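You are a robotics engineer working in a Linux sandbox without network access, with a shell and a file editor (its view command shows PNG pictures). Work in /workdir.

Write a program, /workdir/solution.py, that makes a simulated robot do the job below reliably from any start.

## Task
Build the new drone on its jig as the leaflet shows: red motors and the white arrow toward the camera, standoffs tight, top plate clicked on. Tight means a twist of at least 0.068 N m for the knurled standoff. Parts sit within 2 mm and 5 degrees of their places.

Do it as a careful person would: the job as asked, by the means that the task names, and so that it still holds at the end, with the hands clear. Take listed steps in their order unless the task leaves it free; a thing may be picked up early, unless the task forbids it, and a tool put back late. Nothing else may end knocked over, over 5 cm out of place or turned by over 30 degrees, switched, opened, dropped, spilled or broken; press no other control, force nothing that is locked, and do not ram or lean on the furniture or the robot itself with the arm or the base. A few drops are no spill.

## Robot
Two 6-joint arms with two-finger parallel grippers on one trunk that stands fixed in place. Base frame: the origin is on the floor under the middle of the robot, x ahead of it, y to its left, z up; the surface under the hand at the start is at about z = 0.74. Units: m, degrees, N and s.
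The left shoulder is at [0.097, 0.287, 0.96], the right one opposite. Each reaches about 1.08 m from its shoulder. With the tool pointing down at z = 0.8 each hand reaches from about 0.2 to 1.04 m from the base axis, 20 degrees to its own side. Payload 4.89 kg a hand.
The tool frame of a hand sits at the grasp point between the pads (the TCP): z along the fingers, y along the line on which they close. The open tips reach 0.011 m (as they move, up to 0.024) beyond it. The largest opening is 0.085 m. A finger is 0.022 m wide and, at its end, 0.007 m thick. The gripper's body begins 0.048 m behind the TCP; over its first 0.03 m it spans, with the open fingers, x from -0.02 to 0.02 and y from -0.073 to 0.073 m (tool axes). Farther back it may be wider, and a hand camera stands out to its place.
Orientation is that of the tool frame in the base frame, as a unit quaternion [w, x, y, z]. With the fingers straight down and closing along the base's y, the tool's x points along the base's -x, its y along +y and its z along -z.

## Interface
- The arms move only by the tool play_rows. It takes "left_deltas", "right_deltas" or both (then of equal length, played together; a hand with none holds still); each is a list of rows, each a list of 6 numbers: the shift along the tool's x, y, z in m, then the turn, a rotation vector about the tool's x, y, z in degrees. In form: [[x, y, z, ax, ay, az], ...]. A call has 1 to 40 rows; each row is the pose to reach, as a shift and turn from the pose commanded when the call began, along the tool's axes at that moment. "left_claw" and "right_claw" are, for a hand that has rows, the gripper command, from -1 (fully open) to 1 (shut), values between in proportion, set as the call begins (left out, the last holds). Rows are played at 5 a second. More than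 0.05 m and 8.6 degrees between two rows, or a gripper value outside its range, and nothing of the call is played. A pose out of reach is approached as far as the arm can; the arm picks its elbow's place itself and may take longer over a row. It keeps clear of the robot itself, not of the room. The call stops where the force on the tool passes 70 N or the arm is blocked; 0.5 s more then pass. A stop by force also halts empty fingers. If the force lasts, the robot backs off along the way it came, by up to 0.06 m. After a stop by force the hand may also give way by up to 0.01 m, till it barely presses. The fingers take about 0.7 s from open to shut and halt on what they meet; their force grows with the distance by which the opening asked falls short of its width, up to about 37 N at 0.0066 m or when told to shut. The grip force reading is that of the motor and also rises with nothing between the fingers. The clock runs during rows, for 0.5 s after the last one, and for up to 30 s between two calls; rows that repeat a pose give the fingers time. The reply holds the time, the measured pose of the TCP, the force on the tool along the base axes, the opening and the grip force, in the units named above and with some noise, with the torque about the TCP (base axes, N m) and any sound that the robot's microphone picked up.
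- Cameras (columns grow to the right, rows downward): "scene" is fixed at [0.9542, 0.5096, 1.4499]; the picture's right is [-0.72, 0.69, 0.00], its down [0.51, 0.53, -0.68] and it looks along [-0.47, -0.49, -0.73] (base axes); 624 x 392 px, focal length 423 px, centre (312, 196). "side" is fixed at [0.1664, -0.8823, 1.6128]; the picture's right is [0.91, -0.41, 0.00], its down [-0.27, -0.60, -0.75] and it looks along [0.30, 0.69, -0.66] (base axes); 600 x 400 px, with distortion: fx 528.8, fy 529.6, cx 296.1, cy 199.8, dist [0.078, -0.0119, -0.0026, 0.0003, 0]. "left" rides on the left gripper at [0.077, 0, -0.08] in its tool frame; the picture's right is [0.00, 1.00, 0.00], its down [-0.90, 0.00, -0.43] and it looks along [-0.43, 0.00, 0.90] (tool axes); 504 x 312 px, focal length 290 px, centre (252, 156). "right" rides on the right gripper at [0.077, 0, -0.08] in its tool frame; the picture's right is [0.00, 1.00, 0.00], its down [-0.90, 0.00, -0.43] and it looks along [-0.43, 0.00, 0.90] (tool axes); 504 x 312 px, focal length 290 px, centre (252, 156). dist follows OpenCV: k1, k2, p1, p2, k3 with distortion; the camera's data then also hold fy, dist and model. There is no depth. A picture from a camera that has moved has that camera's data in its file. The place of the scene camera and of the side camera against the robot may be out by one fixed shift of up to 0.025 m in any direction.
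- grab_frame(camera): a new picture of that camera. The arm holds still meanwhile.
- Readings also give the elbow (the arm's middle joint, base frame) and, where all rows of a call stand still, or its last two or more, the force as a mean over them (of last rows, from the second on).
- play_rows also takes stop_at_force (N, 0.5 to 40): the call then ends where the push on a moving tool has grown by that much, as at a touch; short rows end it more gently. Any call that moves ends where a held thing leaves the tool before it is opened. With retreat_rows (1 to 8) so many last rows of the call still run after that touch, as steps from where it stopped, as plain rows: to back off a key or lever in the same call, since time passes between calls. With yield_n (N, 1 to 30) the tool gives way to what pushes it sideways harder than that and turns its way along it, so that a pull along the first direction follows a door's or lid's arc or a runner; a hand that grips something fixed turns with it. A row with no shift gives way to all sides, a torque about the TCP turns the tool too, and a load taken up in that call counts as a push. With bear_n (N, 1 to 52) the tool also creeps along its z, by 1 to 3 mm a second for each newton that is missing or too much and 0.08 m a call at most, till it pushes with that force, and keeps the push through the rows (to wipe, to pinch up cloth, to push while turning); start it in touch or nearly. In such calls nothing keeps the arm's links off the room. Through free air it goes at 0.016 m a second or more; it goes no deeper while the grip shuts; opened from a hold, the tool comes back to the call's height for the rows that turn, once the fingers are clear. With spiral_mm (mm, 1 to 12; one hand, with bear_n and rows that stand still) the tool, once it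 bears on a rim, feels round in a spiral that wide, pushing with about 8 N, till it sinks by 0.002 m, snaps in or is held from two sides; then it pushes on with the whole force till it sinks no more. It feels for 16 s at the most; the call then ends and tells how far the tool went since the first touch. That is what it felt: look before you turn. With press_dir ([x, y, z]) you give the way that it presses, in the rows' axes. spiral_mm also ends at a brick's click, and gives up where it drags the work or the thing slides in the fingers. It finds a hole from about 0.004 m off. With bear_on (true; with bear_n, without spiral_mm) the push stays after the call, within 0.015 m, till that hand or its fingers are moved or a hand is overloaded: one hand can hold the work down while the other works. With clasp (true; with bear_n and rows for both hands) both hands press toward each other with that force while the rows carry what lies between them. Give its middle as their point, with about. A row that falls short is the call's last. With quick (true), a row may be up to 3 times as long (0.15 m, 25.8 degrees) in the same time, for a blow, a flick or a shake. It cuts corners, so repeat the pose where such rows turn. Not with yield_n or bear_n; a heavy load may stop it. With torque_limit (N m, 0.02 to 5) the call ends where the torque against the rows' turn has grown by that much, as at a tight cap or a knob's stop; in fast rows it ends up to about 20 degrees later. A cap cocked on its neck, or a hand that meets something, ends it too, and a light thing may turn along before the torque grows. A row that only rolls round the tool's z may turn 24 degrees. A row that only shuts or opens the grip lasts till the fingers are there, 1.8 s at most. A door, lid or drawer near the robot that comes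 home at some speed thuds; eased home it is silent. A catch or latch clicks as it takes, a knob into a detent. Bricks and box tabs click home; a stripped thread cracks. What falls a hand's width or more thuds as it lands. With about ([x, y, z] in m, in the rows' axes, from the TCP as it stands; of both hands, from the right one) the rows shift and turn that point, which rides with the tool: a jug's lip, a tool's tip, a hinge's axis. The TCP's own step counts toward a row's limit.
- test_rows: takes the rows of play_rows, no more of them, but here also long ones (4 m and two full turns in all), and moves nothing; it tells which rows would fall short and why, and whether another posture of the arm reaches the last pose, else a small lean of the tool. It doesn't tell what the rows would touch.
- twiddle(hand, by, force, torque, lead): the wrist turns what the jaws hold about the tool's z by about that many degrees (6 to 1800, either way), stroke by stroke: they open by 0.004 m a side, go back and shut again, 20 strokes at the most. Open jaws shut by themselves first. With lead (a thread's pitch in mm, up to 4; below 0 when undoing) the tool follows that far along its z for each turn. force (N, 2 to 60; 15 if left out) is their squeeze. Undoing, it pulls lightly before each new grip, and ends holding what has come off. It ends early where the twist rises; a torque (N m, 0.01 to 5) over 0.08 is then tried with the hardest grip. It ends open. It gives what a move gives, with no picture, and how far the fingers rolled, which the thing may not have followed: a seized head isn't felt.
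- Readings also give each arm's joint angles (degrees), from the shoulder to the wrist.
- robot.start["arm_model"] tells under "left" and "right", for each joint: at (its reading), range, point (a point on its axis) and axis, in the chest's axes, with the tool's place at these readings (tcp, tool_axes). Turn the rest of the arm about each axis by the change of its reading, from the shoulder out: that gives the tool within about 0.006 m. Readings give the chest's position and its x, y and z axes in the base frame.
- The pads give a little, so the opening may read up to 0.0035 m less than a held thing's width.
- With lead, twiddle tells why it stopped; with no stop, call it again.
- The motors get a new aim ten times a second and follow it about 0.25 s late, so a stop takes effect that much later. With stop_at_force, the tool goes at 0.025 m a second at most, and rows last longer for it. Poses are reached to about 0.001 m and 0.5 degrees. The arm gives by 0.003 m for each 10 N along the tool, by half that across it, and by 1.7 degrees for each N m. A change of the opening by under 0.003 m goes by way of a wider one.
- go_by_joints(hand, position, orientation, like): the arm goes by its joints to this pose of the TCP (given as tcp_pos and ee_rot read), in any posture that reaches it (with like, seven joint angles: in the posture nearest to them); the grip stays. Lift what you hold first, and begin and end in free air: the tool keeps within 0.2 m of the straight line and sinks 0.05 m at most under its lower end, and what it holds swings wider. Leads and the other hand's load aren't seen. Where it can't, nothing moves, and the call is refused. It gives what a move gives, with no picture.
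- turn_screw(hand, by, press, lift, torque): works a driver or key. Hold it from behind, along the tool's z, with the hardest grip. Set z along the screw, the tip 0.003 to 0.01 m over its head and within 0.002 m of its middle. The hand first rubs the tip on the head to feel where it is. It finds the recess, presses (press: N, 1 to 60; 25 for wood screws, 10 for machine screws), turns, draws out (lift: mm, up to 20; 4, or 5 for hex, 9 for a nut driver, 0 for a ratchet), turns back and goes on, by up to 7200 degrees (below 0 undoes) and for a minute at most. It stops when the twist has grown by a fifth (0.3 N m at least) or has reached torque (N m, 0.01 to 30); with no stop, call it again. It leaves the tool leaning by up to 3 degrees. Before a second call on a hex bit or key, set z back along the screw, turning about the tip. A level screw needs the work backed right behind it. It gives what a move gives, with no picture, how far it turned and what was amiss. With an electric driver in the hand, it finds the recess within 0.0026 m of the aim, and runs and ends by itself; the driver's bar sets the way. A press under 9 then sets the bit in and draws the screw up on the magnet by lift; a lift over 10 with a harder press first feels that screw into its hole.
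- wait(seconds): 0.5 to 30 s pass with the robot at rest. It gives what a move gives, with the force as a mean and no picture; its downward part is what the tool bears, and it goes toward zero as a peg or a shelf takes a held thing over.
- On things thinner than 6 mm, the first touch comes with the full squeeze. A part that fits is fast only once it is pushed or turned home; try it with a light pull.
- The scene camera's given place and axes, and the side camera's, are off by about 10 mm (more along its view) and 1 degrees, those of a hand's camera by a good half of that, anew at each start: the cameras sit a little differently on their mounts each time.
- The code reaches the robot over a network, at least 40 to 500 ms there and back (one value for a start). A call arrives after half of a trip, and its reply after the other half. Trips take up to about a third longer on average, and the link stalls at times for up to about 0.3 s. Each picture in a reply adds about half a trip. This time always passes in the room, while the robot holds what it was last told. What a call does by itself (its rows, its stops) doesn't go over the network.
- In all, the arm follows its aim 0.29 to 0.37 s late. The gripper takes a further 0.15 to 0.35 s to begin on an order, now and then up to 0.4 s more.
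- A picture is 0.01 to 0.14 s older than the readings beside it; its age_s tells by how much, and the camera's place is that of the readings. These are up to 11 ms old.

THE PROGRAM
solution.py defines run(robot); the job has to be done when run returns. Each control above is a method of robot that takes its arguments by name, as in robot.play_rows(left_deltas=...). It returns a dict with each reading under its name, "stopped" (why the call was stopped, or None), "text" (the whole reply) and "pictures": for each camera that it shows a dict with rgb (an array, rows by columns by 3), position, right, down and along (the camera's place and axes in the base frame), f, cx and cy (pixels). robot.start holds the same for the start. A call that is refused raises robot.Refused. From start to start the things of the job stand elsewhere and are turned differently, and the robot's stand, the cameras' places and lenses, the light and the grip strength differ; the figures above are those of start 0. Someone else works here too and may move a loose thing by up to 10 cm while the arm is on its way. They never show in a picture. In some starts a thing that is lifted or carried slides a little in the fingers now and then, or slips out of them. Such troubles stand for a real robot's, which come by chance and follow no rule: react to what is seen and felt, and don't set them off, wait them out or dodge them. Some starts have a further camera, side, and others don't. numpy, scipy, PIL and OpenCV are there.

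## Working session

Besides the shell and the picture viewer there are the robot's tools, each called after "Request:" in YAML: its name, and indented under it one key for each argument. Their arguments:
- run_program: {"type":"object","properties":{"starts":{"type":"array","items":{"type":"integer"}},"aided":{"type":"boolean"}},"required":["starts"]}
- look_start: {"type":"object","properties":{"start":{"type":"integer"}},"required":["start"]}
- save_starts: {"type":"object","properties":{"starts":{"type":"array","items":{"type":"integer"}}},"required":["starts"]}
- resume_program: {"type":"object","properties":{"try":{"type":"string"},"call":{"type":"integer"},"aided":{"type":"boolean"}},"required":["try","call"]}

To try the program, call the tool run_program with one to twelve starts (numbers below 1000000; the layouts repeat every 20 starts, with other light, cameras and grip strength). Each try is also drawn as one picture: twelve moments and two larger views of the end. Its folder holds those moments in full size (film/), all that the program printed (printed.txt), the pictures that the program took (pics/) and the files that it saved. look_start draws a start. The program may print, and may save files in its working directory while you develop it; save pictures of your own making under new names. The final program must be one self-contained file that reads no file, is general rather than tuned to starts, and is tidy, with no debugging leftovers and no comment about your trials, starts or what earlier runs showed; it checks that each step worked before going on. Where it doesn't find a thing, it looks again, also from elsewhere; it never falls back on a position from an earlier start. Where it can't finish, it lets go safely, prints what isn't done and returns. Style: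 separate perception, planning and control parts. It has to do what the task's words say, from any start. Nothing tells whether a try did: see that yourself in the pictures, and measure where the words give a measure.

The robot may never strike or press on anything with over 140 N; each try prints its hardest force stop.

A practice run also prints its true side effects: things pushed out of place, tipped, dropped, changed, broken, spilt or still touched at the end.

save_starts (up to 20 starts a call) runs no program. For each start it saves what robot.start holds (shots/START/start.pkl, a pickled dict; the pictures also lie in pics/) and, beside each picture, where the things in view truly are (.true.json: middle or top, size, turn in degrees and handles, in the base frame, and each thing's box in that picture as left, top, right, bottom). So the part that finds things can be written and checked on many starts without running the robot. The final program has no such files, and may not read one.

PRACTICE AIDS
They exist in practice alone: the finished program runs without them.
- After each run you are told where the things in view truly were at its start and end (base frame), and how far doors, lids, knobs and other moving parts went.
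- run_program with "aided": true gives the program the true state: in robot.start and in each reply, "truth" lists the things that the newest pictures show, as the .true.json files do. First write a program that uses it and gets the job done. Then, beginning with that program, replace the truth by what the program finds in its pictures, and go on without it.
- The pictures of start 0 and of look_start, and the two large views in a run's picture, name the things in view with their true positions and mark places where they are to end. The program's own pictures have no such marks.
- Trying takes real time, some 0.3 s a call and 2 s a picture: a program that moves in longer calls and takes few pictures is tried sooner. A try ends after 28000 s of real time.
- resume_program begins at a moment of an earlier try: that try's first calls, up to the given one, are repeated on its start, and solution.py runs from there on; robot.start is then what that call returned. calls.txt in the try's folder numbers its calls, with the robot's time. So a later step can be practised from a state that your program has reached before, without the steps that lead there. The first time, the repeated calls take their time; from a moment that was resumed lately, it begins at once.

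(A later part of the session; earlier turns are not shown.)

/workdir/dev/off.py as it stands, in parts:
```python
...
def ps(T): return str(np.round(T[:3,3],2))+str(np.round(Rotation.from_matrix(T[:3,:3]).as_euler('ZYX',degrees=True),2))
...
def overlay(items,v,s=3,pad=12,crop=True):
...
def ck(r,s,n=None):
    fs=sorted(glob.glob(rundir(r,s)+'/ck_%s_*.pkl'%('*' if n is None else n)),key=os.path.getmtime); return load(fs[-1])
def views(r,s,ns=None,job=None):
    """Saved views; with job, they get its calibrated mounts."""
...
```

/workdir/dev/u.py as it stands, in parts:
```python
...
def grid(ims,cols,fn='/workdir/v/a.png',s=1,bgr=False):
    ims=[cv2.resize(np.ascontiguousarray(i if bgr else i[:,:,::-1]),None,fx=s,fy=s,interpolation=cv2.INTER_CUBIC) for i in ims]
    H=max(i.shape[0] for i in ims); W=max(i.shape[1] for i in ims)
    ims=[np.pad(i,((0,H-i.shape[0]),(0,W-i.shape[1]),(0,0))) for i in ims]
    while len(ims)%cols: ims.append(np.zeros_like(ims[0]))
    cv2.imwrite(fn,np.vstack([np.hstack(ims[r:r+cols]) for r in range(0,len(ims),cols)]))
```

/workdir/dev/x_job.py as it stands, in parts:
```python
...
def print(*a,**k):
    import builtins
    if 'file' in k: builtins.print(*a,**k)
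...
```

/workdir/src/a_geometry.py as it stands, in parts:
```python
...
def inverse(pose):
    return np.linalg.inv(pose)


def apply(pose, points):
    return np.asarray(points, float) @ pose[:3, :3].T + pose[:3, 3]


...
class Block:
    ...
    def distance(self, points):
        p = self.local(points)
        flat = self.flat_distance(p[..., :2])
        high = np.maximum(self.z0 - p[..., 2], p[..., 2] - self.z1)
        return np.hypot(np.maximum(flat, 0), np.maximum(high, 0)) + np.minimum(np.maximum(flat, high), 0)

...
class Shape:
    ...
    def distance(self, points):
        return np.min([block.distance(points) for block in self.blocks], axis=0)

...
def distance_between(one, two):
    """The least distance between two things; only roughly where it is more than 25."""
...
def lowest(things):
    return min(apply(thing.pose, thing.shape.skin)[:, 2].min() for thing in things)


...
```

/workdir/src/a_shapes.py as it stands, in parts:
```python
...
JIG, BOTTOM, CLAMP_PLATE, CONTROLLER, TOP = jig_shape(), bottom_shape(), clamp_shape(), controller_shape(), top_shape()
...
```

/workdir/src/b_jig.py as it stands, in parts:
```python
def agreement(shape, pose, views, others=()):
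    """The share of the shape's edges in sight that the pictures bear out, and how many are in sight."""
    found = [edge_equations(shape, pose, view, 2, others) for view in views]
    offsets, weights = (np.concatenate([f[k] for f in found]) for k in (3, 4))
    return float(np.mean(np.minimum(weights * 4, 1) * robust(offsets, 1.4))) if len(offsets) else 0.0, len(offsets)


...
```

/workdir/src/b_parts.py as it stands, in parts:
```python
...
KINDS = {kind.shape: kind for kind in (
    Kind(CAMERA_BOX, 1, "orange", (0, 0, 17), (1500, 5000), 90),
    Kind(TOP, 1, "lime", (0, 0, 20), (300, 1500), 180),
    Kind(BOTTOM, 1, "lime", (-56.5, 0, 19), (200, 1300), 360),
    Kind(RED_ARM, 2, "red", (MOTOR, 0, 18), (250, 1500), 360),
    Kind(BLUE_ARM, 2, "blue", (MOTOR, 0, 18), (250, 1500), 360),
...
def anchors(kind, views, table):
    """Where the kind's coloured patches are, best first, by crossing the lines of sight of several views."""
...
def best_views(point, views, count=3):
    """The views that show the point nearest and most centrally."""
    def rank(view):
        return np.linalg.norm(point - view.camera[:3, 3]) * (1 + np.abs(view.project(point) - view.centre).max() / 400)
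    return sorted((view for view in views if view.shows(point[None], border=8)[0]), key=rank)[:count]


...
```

```bash
cd /workdir; cat src/e_job.py
```

```text
# ======================================================================================
# The job
# ======================================================================================
PARKS = {"left": frame((400, 520, 1050)) @ DOWN, "right": frame((400, -520, 1050)) @ DOWN}
# Views as (x, y, z) from the jig, distance, yaw and slant.
ROUND_THE_JIG = [((0, 0, 15), 240, yaw, slant) for yaw, slant in ((-70, 40), (0, 0), (0, 50), (80, 40), (160, 20))]
SWEEPS = {"right": [((x, -215, 0), 310, 0, 15) for x in (-200, -70, 60)] + [((170, -200, 0), 330, 0, 25), ((230, -130, 40), 380, 0, 50),
          ((230, 0, 40), 380, 0, 50), ((150, 20, 0), 330, 0, 25), ((-70, 20, 0), 310, 0, 15), ((-200, 20, 0), 310, 0, 15)],
          "left": [((x, 260, 0), 310, 0, 15) for x in (-200, -70, 60)] + [((170, 260, 0), 330, 0, 25), ((230, 330, 40), 380, 0, 50),
          ((230, 200, 40), 380, 0, 50)]}
SLANTED_SWEEPS = {side: [((x, sign * y, 0), 300, -sign * 30, 20) for y in (130, 340) for x in (-220, -110, 0, 110)[::1 if y < 200 else -1]]
                  for side, sign in (("right", -1), ("left", 1))}

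NUDGES = np.array([(0, 0), (0, 0), (0.8, 0), (-0.8, 0), (0, 0.8), (0, -0.8)])
STEP_SECONDS = 900


class Job:
    def __init__(self, robot):
        self.link = Link(robot)
        self.hands = {side: Hand(self.link, side) for side in ("right", "left")}
        self.scene = None

    def use(self, side):
        """The hand of this side, with the other one out of its way."""
        for hand in self.hands.values():
            if hand.side != side and gap(hand.pose, PARKS[hand.side])[0] > 20:
                hand.travel([hand.risen(1000 - hand.pose[2, 3]), PARKS[hand.side]])
        return self.hands[side]

    def locate_jig(self):
        hand = self.use("right")
        for x, y in ((600, -50), (620, 60), (600, -150), (520, 0), (700, -50), (500, -150)):
            hand.travel([looking_at((x, y, TABLE), 440, 0, 15)], settle=2)
            jig = find_jig(hand.view())
            if jig is not None:
                return jig
        raise Trouble("the jig was not found")

    def survey(self):
        jig, views = self.locate_jig(), {}
        for side, mirror in (("right", 1), ("left", -1)):
            hand, views[side] = self.use(side), []
            for place, distance, yaw, slant in SWEEPS[side] + ROUND_THE_JIG:
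                pose = looking_at(apply(jig, place), distance, yaw * mirror, slant)
                if hand.arm.solve(pose, 5) is not None:
                    hand.travel([pose], settle=2)
                    views[side].append(hand.view())
        everything = views["right"] + views["left"]
        jig = calibrate(jig, [view for view in everything if len(visible_edges(JIG, jig, view)[0]) > 200])
        for side, own in views.items():
            if agreement(JIG, jig, own)[0] < 0.6:
                raise Trouble(f"the {side} camera's pictures do not fit the jig")
            balance_colours(jig, own)
        self.scene = Scene(jig, everything)
        self.scene.add_found(KINDS, everything)
        if any(self.scene.missing(step.shape) for step in STEPS):
            for side, sights in SLANTED_SWEEPS.items():
                everything += self.look(side, sights)
            self.scene.add_found(KINDS, everything)

    def route(self, hand, goal, opening):
        return plan_route(hand.arm, hand.pose, goal, max(opening or 0, hand.width), hand.load, self.scene)

    def go(self, hand, goal, opening=None):
        """Takes the hand, with what it holds, to a pose by a free way."""
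        route = self.route(hand, goal, opening)
        if route is None:
            raise Trouble("there is no free way for the hand")
        hand.travel(route, opening, settle=1, step=25 if hand.load else 45)

    # ---------------------------------------------------------------------------- looking
    def view_from(self, hand, poses):
        """The view from the first of these poses that is safe to take, as a list of one or none."""
        scene = self.scene
        for pose in poses:
            if reaches(hand.arm, pose, scene, 3) and room(pose, 85, scene.things(), scene.table + 45) > 9:
                route = self.route(hand, pose, 85)
                if route:
                    hand.travel(route, 85, settle=1)
                    return [hand.view()]
        return []

    def look(self, side, sights):
        """The views of these sights that the hand can safely take."""
        hand, views = self.use(side), []
        for place, distance, yaw, slant in sights:
            views += self.view_from(hand, (looking_at(apply(self.scene.jig, place), distance + more, yaw, slant) for more in (0, 60)))
        return views

    def close_views(self, hand, tool):
        views = []
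        for x, y in ((-15, -50), (-15, 50), (0, 0)):
            views += self.view_from(hand, (tool @ frame((x, y * share, -back)) for back in (50, 75, 110, 150) for share in (1, 0.5)))
        if not views:
            raise Trouble("the hand cannot get a close look")
        return views

    def inspect(self, move):
        """Looks closely at a part that is about to be taken. Returns whether it is still there."""
        move.thing.trouble[move.grip] += 1
        views = self.close_views(self.use(move.hand.side), move.thing.pose @ move.grip.pose)
        move.thing.trouble[move.grip] -= 1
        return self.scene.measure(move.thing, views)

    def tell_ends(self, hand, standoff):
        """Finds the closed end of a lying standoff and makes that its top. Returns whether it could."""
        unevenness = []
        for end, outward in ((0, -1), (2 * STANDOFF.middle[2], 1)):
            yaw = np.degrees(np.arctan2(*(-outward * standoff.pose[1::-1, 2])))
            poses = (looking_at(apply(standoff.pose, (0, 0, end)), distance, yaw + turn, slant)
                     for distance, slant in ((165, 45), (200, 38)) for turn in (0, 25, -25))
            unevenness.append(min((end_unevenness(standoff.pose, end, view, self.scene.things(standoff))
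                                   for view in self.view_from(hand, poses)), default=np.inf))
        if min(unevenness) > 0.045 or max(unevenness) < 1.8 * min(unevenness):
            return False
        if unevenness[0] < unevenness[1]:
            standoff.pose = other_way_round(standoff.pose)
        return True

    def search(self, shape):
        """Looks for a missing part: round the place where it was last seen, then on the jig, then everywhere."""
        scene, near = self.scene, self.scene.last_seen.pop(shape, None)
        rounds = [("right", ROUND_THE_JIG), *SWEEPS.items(), *SLANTED_SWEEPS.items()]
        if near is not None:
            x, y, _ = apply(inverse(scene.jig), near)
            side = "left" if near[1] > 0 else "right"
            rounds = [(side, [((x + dx, y + dy, 0), 280, 0, slant) for dx, dy, slant in ((-30, -60, 5), (-30, 60, 5), (40, 0, 30))]),
                      (side, [((x, y, 0), 240, yaw, 35) for yaw in (-90, 0, 90, 160)])] + rounds
        wanted, views = scene.missing(shape), []
        for side, sights in rounds:
            views += self.look(side, sights)
            scene.add_found([shape], views)
            if scene.missing(shape) < wanted:
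                return

    # --------------------------------------------------------------------------- handling
    def take(self, move):
        """Closes the fingers on a part, and checks by their opening and by a picture that they have it."""
        scene, hand, thing, grip = self.scene, self.use(move.hand.side), move.thing, move.grip
        ground = support_height(thing.middle, scene.fixed, scene.table)
        if tilt_of(thing.pose) < 2 and abs(thing.pose[2, 3] - ground) < 2.2:
            thing.pose = level(thing.pose, ground)
        tool, opening = thing.pose @ grip.pose, grip.openings[0]
        thing.trouble[grip] += 1
        self.go(hand, tool @ frame((0, 0, -50)), opening)
        hand.travel([tool @ frame((0, 0, -21))], step=10)
        hand.settle(tool @ frame((0, 0, -21)), within=0.8)
        if hand.feel(tool[:3, 3] - hand.pose[:3, 3], 4, 3) and gap(hand.pose, tool)[0] > 4:
            raise Trouble(f"the fingers met something on their way to the {thing.shape.name}")
        hand.settle(tool, within=0.6, tries=4)
        hand.hold(0)
        load = Load(thing.shape, thing.pose, hand.view(), grip.width)
        if abs(hand.width - grip.width) > 3.5 or load.score < 0.3:
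            hand.hold(opening)
            raise Trouble(f"the fingers missed the {thing.shape.name}")
        scene.loose.remove(thing)
        hand.load = load

    def carry(self, hand, goal):
        """Lifts the held part and takes it to a pose well over the goal."""
        hand.travel([hand.risen(35)], step=10)
        self.go(hand, raised(goal, 45) @ inverse(hand.load.pose))

    def watch_load(self, hand):
        """Looks how the part sits in the fingers. Returns whether that could be made out.

        A standoff is hard to tell from its own shadow, so its slides are left to the sense of touch.
        """
        if not hand.holds:
            raise Trouble(f"the {hand.load.shape.name} has left the fingers")
        return hand.load.shape is STANDOFF or hand.load.follow(hand.view())

    def let_go(self, hand, pose):
        """Counts the held part as loose again, at this pose."""
        thing, hand.load = Thing(hand.load.shape, pose), None
        self.scene.loose.append(thing)
        return thing

    def withdraw(self, hand, opening):
        hand.hold(opening)
        hand.travel([hand.risen(40)], step=10)

    def put_down(self, hand, place):
        self.carry(hand, place)
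        self.watch_load(hand)
        hand.travel([raised(place, 14) @ inverse(hand.load.pose)], step=10)
        hand.settle(raised(place, 14) @ inverse(hand.load.pose), within=1.5)
        if not hand.feel(-UP * 22, 2.5, 1.5):
            raise Trouble(f"the {hand.load.shape.name} did not come to rest")
        self.let_go(hand, place if tilt_of(place) > 45 else level(place, self.scene.table))
        self.withdraw(hand, hand.width + SPREAD)

    def shift(self, thing, goals):
        """Sets a part down elsewhere, where it is out of the way and handy. Returns False if there is no way to."""
        scene, hands = self.scene, list(self.hands.values())
        ends_known = thing.shape is not STANDOFF
        move = plan_shift(scene, hands, thing, goals, ends_known)
        if move is None:
            return False
        if self.inspect(move):
            move = plan_shift(scene, hands, thing, goals, ends_known or (lies(thing) and self.tell_ends(move.hand, thing)))
            if move:
                self.take(move)
                self.put_down(move.hand, move.goal)
        return True

    def seat(self, hand, step, goal):
        """Lowers the held part onto its place by feel; where it does not go in, lifts it and tries a little aside."""
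        aim = apply(goal, step.key)

        def miss():
            return apply(hand.pose @ hand.load.pose, step.key) - aim

        for nudge in NUDGES:
            if not self.watch_load(hand):
                raise Trouble(f"the {step.shape.name} has slid in the fingers")
            hover = shifted(goal, (*nudge, step.entry + 2)) @ inverse(hand.load.pose)
            hand.travel([hover], step=10)
            hand.settle(hover, apply(hand.load.pose, step.key))
            touched = hand.feel(-UP * (step.entry + 8), 2)
            if touched and miss()[2] > step.high:
                hand.press(step.push, np.r_[nudge - miss()[:2], 0])
            if touched and miss()[2] > step.high and step.push > 4:
                hand.press(step.push, spiral_mm=2)
            if touched and hand.holds and step.low < miss()[2] < step.high and np.hypot(*miss()[:2]) < 2.2:
                return
            hand.travel([raised(hand.pose, step.entry + 6 - miss()[2])], step=6)
        raise Trouble(f"the {step.shape.name} does not go into its place")

    def check(self, hand, step, part):
        """Looks at a part that has been put in. Returns whether it sits in its place."""
        middle = (part.middle + self.scene.jig[:3, 3] * (1, 1, 0) + UP * part.middle[2]) / 2
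        yaws = yaw_of(hand.pose) + np.array([0, 30, -30])
        tools = [frame(middle + UP * 15, yaw + 180) @ DOWN for yaw in yaws]
        views = self.close_views(hand, next((tool for tool in tools if reaches(hand.arm, tool, self.scene, 12)), tools[0]))
        self.scene.track_frame(views)
        if not self.scene.measure(part, views):
            return False
        aside, high, angle = step.error(self.scene, part.pose)
        return aside < 1.9 and abs(high) < 2.2 and angle < 3.5

    def build_in(self, step, move):
        """Takes the part, puts it in its place, fastens it and checks it. Returns whether all is well."""
        hand, (aside, high, _) = move.hand, step.error(self.scene, move.thing.pose)
        self.take(move)
        if not (step.shape in (STANDOFF, TOP) and aside < 4 and high < step.high + 1):
            self.carry(hand, move.goal)
            self.seat(hand, step, move.goal)
        if step.shape is TOP:
            hand.press(15)
            if not any("snap" in sound for sound in self.link.sounds):
                raise Trouble("the top plate has not clicked")
        part = self.let_go(hand, move.goal)
        if step.shape is STANDOFF:
            upright = raised(move.goal, 2.3) @ move.grip.pose
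            hand.hold(move.grip.openings[1])
            hand.travel([upright], step=3)
            hand.settle(upright)
            hand.tighten()
        self.withdraw(hand, move.grip.openings[1])
        if not self.check(hand, step, part):
            return False
        self.scene.loose.remove(part)
        self.scene.built.append(part)
        return True

    def recover(self):
        """Brings the hands up clear of the work, and empty."""
        scene = self.scene
        for hand in self.hands.values():
            if hand.load and not hand.holds:
                scene.last_seen[hand.load.shape], hand.load = hand.pose[:3, 3], None
            if not hand.load and hand.reading("gripper_force") > 5:
                hand.hold(hand.width + SPREAD)
            rise = scene.table + 95 - lowest(hand_things(hand.pose, hand.width))
            if rise > 2:
                hand.travel([hand.risen(rise)], step=10)
            if hand.load:
                held = Thing(hand.load.shape, hand.pose @ hand.load.pose)
                for place in free_places(scene, held, ways_to_shift(held, False)[0][1]) + [hand.load.origin]:
                    tool = place @ inverse(hand.load.pose)
                    if reaches(hand.arm, tool, scene) and room(tool, hand.width + SPREAD, scene.things(), scene.table - 3) > 5:
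                        self.put_down(hand, place)
                        break

    # -------------------------------------------------------------------------- the steps
    def advance(self, step):
        """Does the next thing that a step needs. Returns whether the step is done."""
        scene, hands, goals = self.scene, list(self.hands.values()), step.goals(self.scene)
        parts = [thing for thing in scene.loose if thing.shape is step.shape]
        for shape in [shape for shape in scene.last_seen if scene.missing(shape) > 0] or [step.shape] * (not parts):
            self.search(shape)
            return False
        if any(self.shift(thing, [None]) for thing in scene.loose if thing not in parts and scene.over_the_jig(thing)):
            return False
        parts = [part for part in parts if scene.over_the_jig(part)] or parts
        standing = [part for part in parts if not lies(part)]
        move = best_move(scene, hands, standing, GRIPS[step.shape], goals)
        if move is None:
            for thing in (in_the_way(scene, hands, standing, goals) if standing else []) + parts:
                if self.shift(thing, goals if thing in parts else [None]):
                    return False
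            raise Trouble(f"there is no way to grip the {step.shape.name}")
        if self.inspect(move):
            move = best_move(scene, [move.hand], [move.thing], [move.grip], step.goals(scene))
            return bool(move) and self.build_in(step, move)
        return False

    def carry_out(self, step):
        """Works at a step till it is done. Returns False if it cannot be."""
        troubled, begun = False, self.link.time
        self.link.sounds.clear()
        for _ in range(20):
            if self.link.time > begun + STEP_SECONDS:
                break
            try:
                if troubled:
                    self.recover()
                    troubled = False
                if self.advance(step):
                    return True
            except Trouble as trouble:
                print(f"Trouble: {trouble}.")
                troubled = True
        return False

    def finish(self):
        """Puts down whatever is still held, and takes the hands away."""
        if self.scene:
            self.recover()
        for side in self.hands:
            self.use(side)


def attempt(action, tries=3):
    """Repeats an action till it goes through. Returns whether it did."""
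    for _ in range(tries):
        try:
            action()
            return True
        except Trouble as trouble:
            print(f"Trouble: {trouble}.")
    return False


def run(robot):
    job, steps = Job(robot), list(STEPS)
    if attempt(job.survey):
        while steps and job.carry_out(steps[0]):
            steps.pop(0)
    attempt(job.finish)
    print("Not built in: " + ", ".join(step.shape.name for step in steps) if steps else "The drone is built.")
```

```bash
cd /workdir/dev; cat build.py off.py t34.py x_harness.py x_job.py; cat u.py; cat sm.sh
```

```text
import sys,glob
def source(): return ''.join(open(f).read() for f in sorted(glob.glob('/workdir/src/*.py')))
if __name__=='__main__':
    open('/workdir/solution.py','w').write(source()+''.join('\n\n'+open('/workdir/dev/'+f).read() for f in sys.argv[1:]))
import sys,glob,pickle,json,time
sys.path.insert(0,'/workdir/dev')
import build
exec(build.source())
from u import grid
np.set_printoptions(suppress=True,linewidth=200)
def ps(T): return str(np.round(T[:3,3],2))+str(np.round(Rotation.from_matrix(T[:3,:3]).as_euler('ZYX',degrees=True),2))
def truth(i): return json.load(open(f'/workdir/shots/{i%20}/pics/000_scene.true.json'))['things']
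def survey(i):
    f=sorted(glob.glob(f'/workdir/runs/*_start{i}/survey.pkl'))
    if not f: return None
    _,J,out=pickle.load(open(f[-1],'rb')); m={'left':Mount(),'right':Mount()}; V=[]
    for side,tag,rgb,tool,T,w in out:
        v=View(dict(rgb=rgb,f=289.5,cx=252.,cy=156.),tool,m[side],w); v.tag,v.side=tag,side; V.append(v)
    return frame(J),m,V
def overlay(items,v,s=3,pad=12,crop=True):
    im=cv2.resize((255*(v.rgb/255.)**0.8).astype('uint8'),None,fx=s,fy=s,interpolation=cv2.INTER_CUBIC); P=[]
    for shape,pose in items:
        i,w,px,n,t=visible_edges(shape,pose,v); P.append(px)
        for q in px: cv2.circle(im,tuple(np.round(((q+.5)*s-.5)*16).astype(int)),12,(255,0,255),-1,cv2.LINE_AA,4)
    if not crop: return im
    px=np.vstack(P)
    if not len(px): return im[:10,:10]
    a=(np.maximum(px.min(0)-pad,0)*s).astype(int); b=((px.max(0)+pad)*s).astype(int)
    return im[a[1]:b[1],a[0]:b[0]]
def calibrated(i):
    J,m,V=survey(i); k,mp=pickle.load(open('/workdir/dev/cal.pkl','rb'))[i]
    for s in m: m[s].pose=mp[s]
    for s in m: balance_colours(k,[v for v in V if v.side==s and v.tag=='cal'])
    return k,V
HAVE=[i for i in range(20) if glob.glob(f'/workdir/runs/*_start{i}/survey.pkl')]
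def crop(v,p,r=45,s=2):
    c=v.project(np.array(p,float)); return cv2.resize(cv2.getRectSubPix(np.ascontiguousarray(v.rgb),(2*r,2*r),tuple(map(float,c))),None,fx=s,fy=s,interpolation=cv2.INTER_CUBIC)
import os
_cwd=os.getcwd(); os.chdir('/tmp'); exec(open('/workdir/dev/x_harness.py').read()); os.chdir(_cwd); ROBOT=None
def rundir(r,s=None): return glob.glob('/workdir/runs/%03d_start%s'%(r,'*' if s is None else s))[0]
def ck(r,s,n=None):
    fs=sorted(glob.glob(rundir(r,s)+'/ck_%s_*.pkl'%('*' if n is None else n)),key=os.path.getmtime); return load(fs[-1])
def views(r,s,ns=None,job=None):
    """Saved views; with job, they get its calibrated mounts."""
    out=[]
    for f in sorted(glob.glob(rundir(r,s)+'/v/*.pkl'),key=lambda f:int(os.path.basename(f)[:-4])):
        n=int(os.path.basename(f)[:-4])
        if ns is None or n in ns:
            v=load(f); v.n=n; out.append(v)
            v.side=[l for l in open(rundir(r,s)+'/log.txt') if l.startswith('  #%d grab'%n)][0].split()[-1]
            if job: v.mount=job.hands[v.side].mount
    return out
# survey perception against the lists of earlier runs
from off import *
L=[(22,s) for s in range(60,72) if s!=62]+[(19,s) for s in (26,29,40,41,42,50,52,53,54,55,58,59)]+[(18,int(d.split('start')[-1])) for d in glob.glob('/workdir/runs/018_start*')]
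for r,s in L[int(sys.argv[1])::2]:
    f=sorted(glob.glob(rundir(r,s)+'/ck_*.pkl'),key=lambda f:int(f.split('_')[-2]))[0]; job=load(f); n=int(f.split('_')[-2]); V=views(r,s,range(n),job)[1:]
    old=job.scene; sc=copy.copy(old); sc.loose=[]; sc.fixed=[t for t in old.fixed if t.shape is not CAMERA_BOX]; t0=time.time(); sc.add_found(KINDS,V)
    bad=[(t.shape.name,ps(inverse(sc.jig)@t.pose),round(t.score,2)) for t in sc.loose if not any(o.shape is t.shape and np.linalg.norm(o.middle-t.middle)<3 and abs(tilt_of(o.pose)-tilt_of(t.pose))<4 for o in old.loose)]
    ag=[round(agreement(JIG,sc.jig,[v for v in V if v.side==side],old.loose)[0],2) for side in('left','right')]
    print(r,s,len(sc.loose),len(old.loose),len(sc.fixed),len(old.fixed),'min %.2f'%min(t.score for t in sc.loose),bad,'%.0fs'%(time.time()-t0),ag,flush=True)
import pickle, json, time, os, glob, traceback
np.set_printoptions(suppress=True, linewidth=200)
import warnings; warnings.filterwarnings('ignore','Gimbal')
def ps(T): return str(np.round(T[:3,3],2))+str(np.round(Rotation.from_matrix(T[:3,:3]).as_euler('ZYX',degrees=True),2))
LOG=open('log.txt','w')
def log(*a): print(*a,file=LOG,flush=True)
class Logged:
    def __init__(s,robot,n=0): s.robot,s.start,s.Refused,s.n,s.views=robot,robot.start,robot.Refused,n,[]
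    def __getattr__(s,name):
        def f(**a):
            if getattr(s,'__dict__').get('t',0)>3200: raise RuntimeError('dev time guard')
            try: r=getattr(s.robot,name)(**a)
            except s.Refused as e: log('REFUSED',name,e); raise
            s.n+=1; s.__dict__['t']=r.get('time',0)
            side=a.get('hand') or a.get('camera') or ('left' if 'left_deltas' in a else 'right')
            if name=='grab_frame' or 'time' not in r: log('  #%d'%s.n,name,side); return r
            o={k.replace(side+'_',''):(round(v,2) if isinstance(v,float) else v) for k,v in a.items() if 'deltas' not in k and k!='hand'}
            first=r['text'].split('time:')[0].strip().replace('\n',' | ')
            extra=[l for l in r['text'].split('\n') if 'sound' in l.lower() or 'heard' in l.lower()]
            log('  #%d %.0fs'%(s.n,r['time']),side[0],name if name!='play_rows' else 'rows%d'%len(a[side+'_deltas']),o or '',np.round(np.array(r[side+'_tcp_pos'])*1000,1),'F',r[side+'_ft_force'],'w%.1f'%(r[side+'_width']*1000),'g%.0f'%r[side+'_gripper_force'],(r['stopped'] or '').replace('the force on the tool changed by as much as was asked; the commanded pose now lies on the row\'s line, as far along as the tool got','TOUCH').replace(' hand)',')'),first[:400],*extra,r.get('fingers rolled',''))
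            return r
        return f
class _P(pickle.Pickler):
    def persistent_id(s,o):
        if isinstance(o,Logged): return 'ROBOT'
        return _G.get(id(o)) if isinstance(o,(type,Shape,Grip)) else None
class _U(pickle.Unpickler):
    def persistent_load(s,n): return eval(n)
_G={id(v):k for k,v in list(globals().items()) if isinstance(v,Shape) or (isinstance(v,type) and v.__module__==Shape.__module__)}
_G.update({id(g):'GRIPS[%s][%d]'%(_G[id(sh)],k) for sh in GRIPS for k,g in enumerate(GRIPS[sh])})
View.__getstate__=lambda s:{k:v for k,v in s.__dict__.items() if k not in('slopes','edge_maps','fingers')}|{'w':s.fingers.blocks[0].pose[1,3]}
def _set(s,d):
    s.__dict__.update(d); s.fingers=finger_shape(round(-2*(d['w']+3.75)))
    smooth=cv2.GaussianBlur(s.rgb.astype(np.float32),(0,0),0.6); s.slopes=[cv2.Scharr(smooth,cv2.CV_32F,*o)/32 for o in((1,0),(0,1))]
View.__setstate__=_set
def dump(o,fn):
    with open(fn,'wb') as f: _P(f).dump(o)
def load(fn):
    with open(fn,'rb') as f: return _U(f).load()
def checkpoint(job,tag):
    r=job.link.readings; job.link.readings={k:v for k,v in r.items() if k!='pictures'}
    dump(job,'ck_%d_%.1f.pkl'%(ROBOT.n,r['time'])); job.link.readings=r; log('CHECKPOINT',ROBOT.n,tag)
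def begin(robot):
    """None for a fresh start, else the saved job."""
    global ROBOT
    ROBOT=Logged(robot)
    if robot.start['time']<1: return None
    start=os.getcwd().split('_start')[-1]
    def miss(f):
        r=load(f).link.readings
        return max(np.abs(np.subtract(r[k],robot.start[k])).max() for k in('left_tcp_pos','right_tcp_pos'))
    fs=[f for f in glob.glob(f'/workdir/runs/*_start{start}/ck_*.pkl') if abs(float(f[:-4].split('_')[-1])/robot.start['time']-1)<0.15]
    c=sorted((miss(f)>0.0006,round(abs(float(f[:-4].split('_')[-1])-robot.start['time'])/5),-os.path.getmtime(f),f) for f in fs)
    f=c[0][-1]; log('match',miss(f),robot.start['time'])
    job=load(f); ROBOT.n=int(f.split('_')[-2]); job.link.readings=robot.start; log('RESUMED',f); return job
_view=Hand.view
def _saved_view(s,*a,**k):
    v=_view(s,*a,**k); os.makedirs('v',exist_ok=True); dump(v,'v/%03d.pkl'%ROBOT.n); return v
Hand.view=_saved_view
def _wrap(cls,name,after=None,before=None):
    f=getattr(cls,name)
    def g(s,*a,**k):
        c=before(s,*a,**k) if before else None
        r=f(s,*a,**k)
        if after: after(s,r,c,*a,**k)
        return r
    setattr(cls,name,g)
def _rel(T): return ps(inverse(JOB.scene.jig)@T)
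def _tip(L,p): return np.round(np.r_[apply(p@inverse(L.first),L.pivot)-L.pivot,turn_of(p@inverse(L.first))],1)
_wrap(Scene,'measure',lambda s,r,c,t,V:log('measure',t.shape.name,c,'->',r,_rel(t.pose),[round(agreement(t.shape,t.pose,[v],s.things(t))[0],2) for v in V]),lambda s,t,V:_rel(t.pose))
_wrap(Scene,'track_frame',lambda s,r,c,V:log('frame',*[_rel(t.pose) for t in s.built if t.shape in(BOTTOM,CLAMP_PLATE)]))
_wrap(Scene,'add_found',lambda s,r,c,sh,V:[log('found',t.shape.name,_rel(t.pose),'%.2f'%t.score) for t in s.loose[c:]],lambda s,sh,V:len(s.loose))
def _li(s,r,c,shape,pose,view,w): s.first=pose=inverse(view.tool)@pose; log('load',shape.name,ps(pose),'pin',_tip(s,s.pose),'%.2f'%s.score,'free',_tip(s,s.unpinned))
_wrap(Load,'__init__',_li)
def _lf(s,r,c,view):
    sc,f=s.fit(s.unpinned,view.in_hand()); log('follow',s.shape.name,'SLID' if c is not s.unpinned else '','pin',_tip(s,s.pose),'%.2f'%agreement(s.shape,s.pose,[view.in_hand()])[0],'free',_tip(s,f),'%.2f'%sc,'' if r else 'False')
_wrap(Load,'follow',_lf,lambda s,v:s.unpinned)
_AIM=[None]
def _m(h,r,c,*a,**k):
    if _AIM[0] and h.load: st,g=_AIM[0]; log('   miss',np.round(apply(h.pose@h.load.pose,st.key)-apply(g,st.key),1))
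for _n in('settle','feel','press'): _wrap(Hand,_n,_m)
_wrap(Job,'seat',lambda s,r,c,*a:_AIM.__setitem__(0,None),lambda s,h,st,g:(log('SEAT',st.shape.name,_rel(g)),_AIM.__setitem__(0,(st,g))))
_wrap(Job,'recover',None,lambda s:(log('RECOVER'),_AIM.__setitem__(0,None)))
_wrap(Job,'take',None,lambda s,m:log('TAKE',m.hand.side,m.thing.shape.name,_rel(m.thing.pose),'grip',ps(m.grip.pose),'to',m.goal is not None and _rel(m.goal)))
_wrap(Job,'search',None,lambda s,sh:log('SEARCH',sh.name,s.scene.last_seen.get(sh)))
_wrap(Job,'tell_ends',lambda s,r,c,*a:log('ENDS',r))
_wrap(Job,'check',lambda s,r,c,h,st,p:log('CHECK',st.shape.name,r,np.round(st.error(s.scene,p.pose),2)))
_wrap(Hand,'tighten',lambda s,r,c:log('TIGHT','%.0fs'%(s.link.time-c)),lambda s:s.link.time)
_wrap(Hand,'roll',lambda s,r,c,*a:log('ROLL',a,r,round(-wrap(yaw_of(s.pose)-c)),'g',s.reading('gripper_force')),lambda s,*a:yaw_of(s.pose))
_eb=end_unevenness
def end_unevenness(*a): r=_eb(*a); log('end',r); return r
_T=Trouble.__init__
def _ti(s,*a): log('TROUBLE',*a); _T(s,*a)
Trouble.__init__=_ti
def print(*a,**k):
    import builtins
    if 'file' in k: builtins.print(*a,**k)
def run(robot):
    global JOB
    JOB=job=begin(robot)
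    try:
        if job is None:
            JOB=job=Job(ROBOT); job.survey(); log('jig',ps(job.scene.jig),[t.shape.name for t in job.scene.fixed],'MISSING',[s.name for s in KINDS if job.scene.missing(s)>0])
            job.link.call('wait',seconds=0.5); checkpoint(job,'survey')
        while len(job.scene.built)<len(STEPS):
            t=time.process_time(); ok=job.carry_out(STEPS[len(job.scene.built)]); log('STEP',len(job.scene.built),ok,'cpu %.0f'%(time.process_time()-t))
            if not ok: break
            job.link.call('wait',seconds=0.5); checkpoint(job,'step')
        if 'extra' in globals(): extra(job)
        job.finish(); log('END',len(job.scene.built))
    except Exception: log(traceback.format_exc()); log('END crash')
import pickle,cv2,numpy as np,glob,json
def snap(run,n,h='right'):
    return pickle.load(open(glob.glob(f'/workdir/runs/{run}_*')[0]+f'/snap_{n}.pkl','rb'))['pictures'][h]
def grid(ims,cols,fn='/workdir/v/a.png',s=1,bgr=False):
    ims=[cv2.resize(np.ascontiguousarray(i if bgr else i[:,:,::-1]),None,fx=s,fy=s,interpolation=cv2.INTER_CUBIC) for i in ims]
    H=max(i.shape[0] for i in ims); W=max(i.shape[1] for i in ims)
    ims=[np.pad(i,((0,H-i.shape[0]),(0,W-i.shape[1]),(0,0))) for i in ims]
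    while len(ims)%cols: ims.append(np.zeros_like(ims[0]))
    cv2.imwrite(fn,np.vstack([np.hstack(ims[r:r+cols]) for r in range(0,len(ims),cols)]))
#!/bin/bash
# summary of a run: events other than plain success
for d in /workdir/runs/$1_start*; do echo "== $(basename $d) $(grep -E '^  #[0-9]+ [0-9]+s' $d/log.txt | tail -1 | awk '{print $2}') $(grep -E '^END' $d/log.txt | tr '\n' ' ') tight: $(grep ^TIGHT $d/log.txt | awk '{printf "%s ", $2}')"
grep -E '^(TROUBLE|SEARCH|ENDS|Traceback|[A-Za-z]*Error|REFUSED)|SLID|^[a-zA-QS-Z].*False|^FORCED|MISSING \[.+\]|heard: [^s]' $d/log.txt | cut -c1-${2:-170} | head -${3:-14}; done
```

```bash
cd /workdir; head -60 runs/023_start76/log.txt | cut -c1-220; ls runs/023_start76 | head -30
```

```text
  #1 2s l rows8  [ 399.9  520.  1049.3] F [-0.9, -0.2, -0.5] w85.3 g0   
  #2 4s r rows4  [ 547.3  -49.2 1072.9] F [0.2, 0.0, -0.5] w85.2 g0   
  #3 grab_frame right
  #4 8s r rows7  [ 424.9 -166.5  958.2] F [0.3, 0.2, -0.2] w85.2 g0   
  #5 grab_frame right
  #6 10s r rows5  [ 551.3 -165.4  961.2] F [-0.3, 0.2, 0.2] w85.2 g0   
  #7 grab_frame right
  #8 13s r rows5  [ 683.3 -162.2  962.1] F [-0.2, 0.1, 1.1] w85.2 g0   
  #9 grab_frame right
  #10 15s r rows4  [ 748.  -148.9  972.6] F [-0.3, -0.6, 0.9] w85.2 g0   
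  #11 grab_frame right
  #12 18s r rows6  [684.  -80.9 995.3] F [-0.3, 0.0, 0.3] w85.2 g0   
  #13 grab_frame right
  #14 20s r rows5  [685.   51.8 996.7] F [-0.7, -0.2, -0.1] w85.2 g0   
  #15 grab_frame right
  #16 23s r rows6  [728.8  68.9 971.4] F [0.1, 0.0, -0.3] w85.2 g0   
  #17 grab_frame right
  #18 25s r rows6  [554.   70.  961.6] F [-0.9, -0.3, 0.7] w85.2 g0   
  #19 grab_frame right
  #20 28s r rows5  [422.2  70.9 957.7] F [-0.2, -0.2, 0.2] w85.2 g0   
  #21 grab_frame right
  #22 32s r rows12  [620.1 104.7 892.7] F [0.3, 0.6, -0.8] w85.2 g0   
  #23 grab_frame right
  #24 36s r rows13  [678.2  50.2 904.2] F [-0.3, 0.3, -0.4] w85.2 g0   
  #25 grab_frame right
  #26 39s r rows9  [561.1  49.6 880.5] F [0.6, 0.2, 0.2] w85.2 g0   
  #27 grab_frame right
  #28 43s r rows13  [632.9  -7.1 894.7] F [-0.1, 0.5, 0.3] w85.2 g0   
  #29 grab_frame right
  #30 47s r rows12  [653.8  45.7 908.4] F [-0.2, -1.2, -0.6] w85.2 g0   
  #31 grab_frame right
  #32 53s r rows23  [ 399.5 -520.  1049.1] F [-0.2, 0.1, -0.4] w85.2 g0   
  #33 55s l rows8  [424.7 309.7 962.8] F [-0.8, -0.1, -0.7] w85.3 g0   
  #34 grab_frame left
  #35 58s l rows5  [550.1 312.2 959.9] F [-0.2, 0.0, -0.1] w85.3 g0   
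  #36 grab_frame left
  #37 60s l rows5  [682.9 307.7 956.9] F [-0.5, 0.7, -0.1] w85.3 g0   
  #38 grab_frame left
  #39 62s l rows4  [749.9 311.  973. ] F [-0.7, -0.1, -1.4] w85.3 g0   
  #40 grab_frame left
  #41 65s l rows6  [683.6 379.9 997.1] F [-0.7, 0.0, -1.7] w85.3 g0   
  #42 grab_frame left
  #43 67s l rows5  [683.  251.  997.5] F [0.3, -0.5, 0.6] w85.3 g0   
  #44 grab_frame left
  #45 71s l rows12  [624.2  -5.5 891.8] F [-0.5, -0.1, -0.2] w85.3 g0   
  #46 grab_frame left
  #47 75s l rows13  [676.8  51.5 903.9] F [0.6, -0.4, -0.1] w85.3 g0   
  #48 grab_frame left
  #49 78s l rows9  [561.3  48.7 881.7] F [-0.2, -0.8, 0.4] w85.3 g0   
  #50 grab_frame left
  #51 82s l rows13  [631.  109.9 892.9] F [0.8, 0.6, -0.4] w85.3 g0   
  #52 grab_frame left
  #53 86s l rows12  [655.1  53.8 906.7] F [-0.5, 0.3, 0.6] w85.3 g0   
  #54 grab_frame left
found blue motor arm [ 149.73 -216.85   -0.17][94.6  -0.18 -0.16] 0.86
found red motor arm [-115.47 -124.81    0.44][1.45 0.2  0.05] 0.84
found flight controller [-105.65 -233.62    0.89][89.07  0.08  0.88] 0.82
found red motor arm [121.61 145.15  -1.86][94.41  0.2   0.13] 0.81
found clamp plate [-153.59  -30.85    3.41][53.37 -0.02  7.8 ] 0.78
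found blue motor arm [-226.55   33.68    0.7 ][-93.49  -0.23  -0.01] 0.75
calls.txt
ck_55_117.9.pkl
film
film.png
log.txt
pics
printed.txt
solution.py
v
```

```bash
cd /workdir; sed -n 55,85p runs/023_start76/log.txt | cut -c1-220; cat > dev/t42.py <<'E'
from off import *
job=ck(23,76); V=views(23,76,range(55),job)[1:]; sc=job.scene
for t in sc.fixed: print(t.shape.name, ps(inverse(sc.jig)@t.pose))
b=[t for t in sc.loose if t.shape is BOTTOM][0]
print(lowest([b])-sc.table,[ (t.shape.name,distance_between(b,t)) for t in sc.fixed])
print([ (t.shape.name,t.distance(apply(b.pose,b.shape.skin)).min()) for t in sc.fixed])
a=apply(b.pose,KINDS[BOTTOM].anchor)
bv=best_views(a,V); print([agreement(BOTTOM,b.pose,[v],sc.fixed) for v in bv],[agreement(BOTTOM,b.pose,[v]) for v in bv])
grid([overlay([(BOTTOM,b.pose)],v,1.3,crop=False) for v in bv],2)
for a in anchors(KINDS[BOTTOM],V,sc.table): print(np.round(apply(inverse(sc.jig),a),1),[round(float(t.distance(a)),1) for t in sc.fixed])
E
cd dev; python3 t42.py
```

```text
found blue motor arm [ 149.73 -216.85   -0.17][94.6  -0.18 -0.16] 0.86
found red motor arm [-115.47 -124.81    0.44][1.45 0.2  0.05] 0.84
found flight controller [-105.65 -233.62    0.89][89.07  0.08  0.88] 0.82
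found red motor arm [121.61 145.15  -1.86][94.41  0.2   0.13] 0.81
found clamp plate [-153.59  -30.85    3.41][53.37 -0.02  7.8 ] 0.78
found blue motor arm [-226.55   33.68    0.7 ][-93.49  -0.23  -0.01] 0.75
found bottom plate [274.12 215.24  18.79][11.04 -4.57  6.1 ] 0.75
found top plate [  40.15 -233.33   -0.83][84.75 -0.01 -1.69] 0.72
found standoff [122.42 -46.1    0.02][ 0.04 -0.   -0.  ] 0.85
found standoff [ 88.68 -34.75   7.96][ 0.04  0.   -0.  ] 0.82
found standoff [-40.71 187.56  -0.03][ 0.04  0.   -0.  ] 0.81
found standoff [-25.01 316.08  -0.01][ 0.04 -0.    0.  ] 0.71
jig [645.94  49.82 739.99][-0.04  0.    0.  ] ['jig', 'rack', 'stand', 'block', 'leaflet', 'camera box'] MISSING []
  #55 118s r wait {'seconds': 0.5} [ 399.7 -519.3 1049.8] F [-0.5, -0.8, -0.3] w85.2 g0   
CHECKPOINT 55 survey
  #56 128s l rows14 {'claw': -1.0} [698.3 -22.4 837.9] F [-0.1, 1.0, -0.4] w85.3 g0   
  #57 grab_frame left
  #58 130s l rows4 {'claw': -1.0} [785.8  26.6 834.3] F [0.5, -0.4, -0.2] w85.3 g0   
  #59 grab_frame left
  #60 132s l rows3 {'claw': -1.0} [733.2  14.7 838.6] F [0.6, -0.3, -0.4] w85.3 g0   
  #61 grab_frame left
measure standoff [ 88.68 -34.75   7.96][ 0.04  0.   -0.  ] -> True [ 88.48 -35.12   7.94][ 0.04  0.   -0.  ] [0.9, 0.86, 0.91]
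TAKE left standoff [ 88.48 -35.12   7.94][ 0.04  0.   -0.  ] grip [-0.  0. 39.][120.   0. 180.] to [  85. -150.    0.][0.04 0.   0.  ]
  #62 141s l rows2 {'claw': 0.56} [734.7  14.6 836.5] F [0.6, -0.3, 0.5] w19.4 g0   
  #63 142s l rows3  [734.6  15.7 808.8] F [-0.2, -0.5, 0.2] w19.4 g0   
  #64 143s l rows1  [734.6  14.5 807.9] F [0.9, 0.8, 0.2] w19.4 g0   
  #65 146s l rows8 {'stop_at_force': 4} [734.7  15.  786.3] F [-0.2, -0.2, -0.5] w19.4 g0   
  #66 148s l rows2 {'claw': 1.0} [734.7  15.  786.4] F [-1.1, 0.2, 0.5] w10.0 g20   
  #67 grab_frame left
load standoff [-0.02 -0.35 38.51][ 120.1     0.02 -179.74] pin [ 0.1  0.1  0.  -0.  -0.   0. ] 0.49 free [-1.8  0.6  1.9 -0.  -4.1 -0. ]
  #68 150s l rows4  [734.2  16.  821.7] F [0.7, -0.6, 0.1] w10.0 g20   
jig [0. 0. 0.][-0.  0.  0.]
rack [0. 0. 0.][-0.  0.  0.]
stand [0. 0. 0.][-0.  0.  0.]
block [0. 0. 0.][-0.  0.  0.]
leaflet [200.46 119.13   0.  ][-87.39  -0.    60.17]
camera box [-89.99 375.66  -0.99][ 5.22 -0.26  1.64]
11.762044832367678 [('jig', np.float64(120.83205567641863)), ('rack', np.float64(322.09570600417095)), ('stand', np.float64(239.7490845077801)), ('block', np.float64(529.5451901385145)), ('leaflet', np.float64(-19.940100434842535)), ('camera box', np.float64(284.08750000705965))]
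[('jig', np.float64(133.78625026433025)), ('rack', np.float64(369.9359828173473)), ('stand', np.float64(249.98462865874905)), ('block', np.float64(545.9613363529687)), ('leaflet', np.float64(-19.940100434842464)), ('camera box', np.float64(300.3148860410474))]
[(0.7709219677639685, 25), (0.6423841466969928, 23), (0.8432489084948677, 24)] [(0.15842071385118847, 426), (0.13668641121911215, 425), (0.1550364241238213, 410)]
[-68.2  -0.2  19.5] [-3.9, 94.1, 221.5, 241.5, 274.5, 351.9]
[  39.6 -233.2   16.5] [129.9, 299.2, 463.0, 184.0, 206.4, 595.9]
[-144.5  198.7   19.5] [104.1, 70.4, 25.7, 428.1, 341.6, 154.1]
[-86.1  -0.3  40.5] [12.7, 82.8, 224.3, 238.0, 294.5, 351.1]
[216.  205.6  37.5] [154.6, 385.8, 266.8, 565.4, 1.7, 317.4]
```

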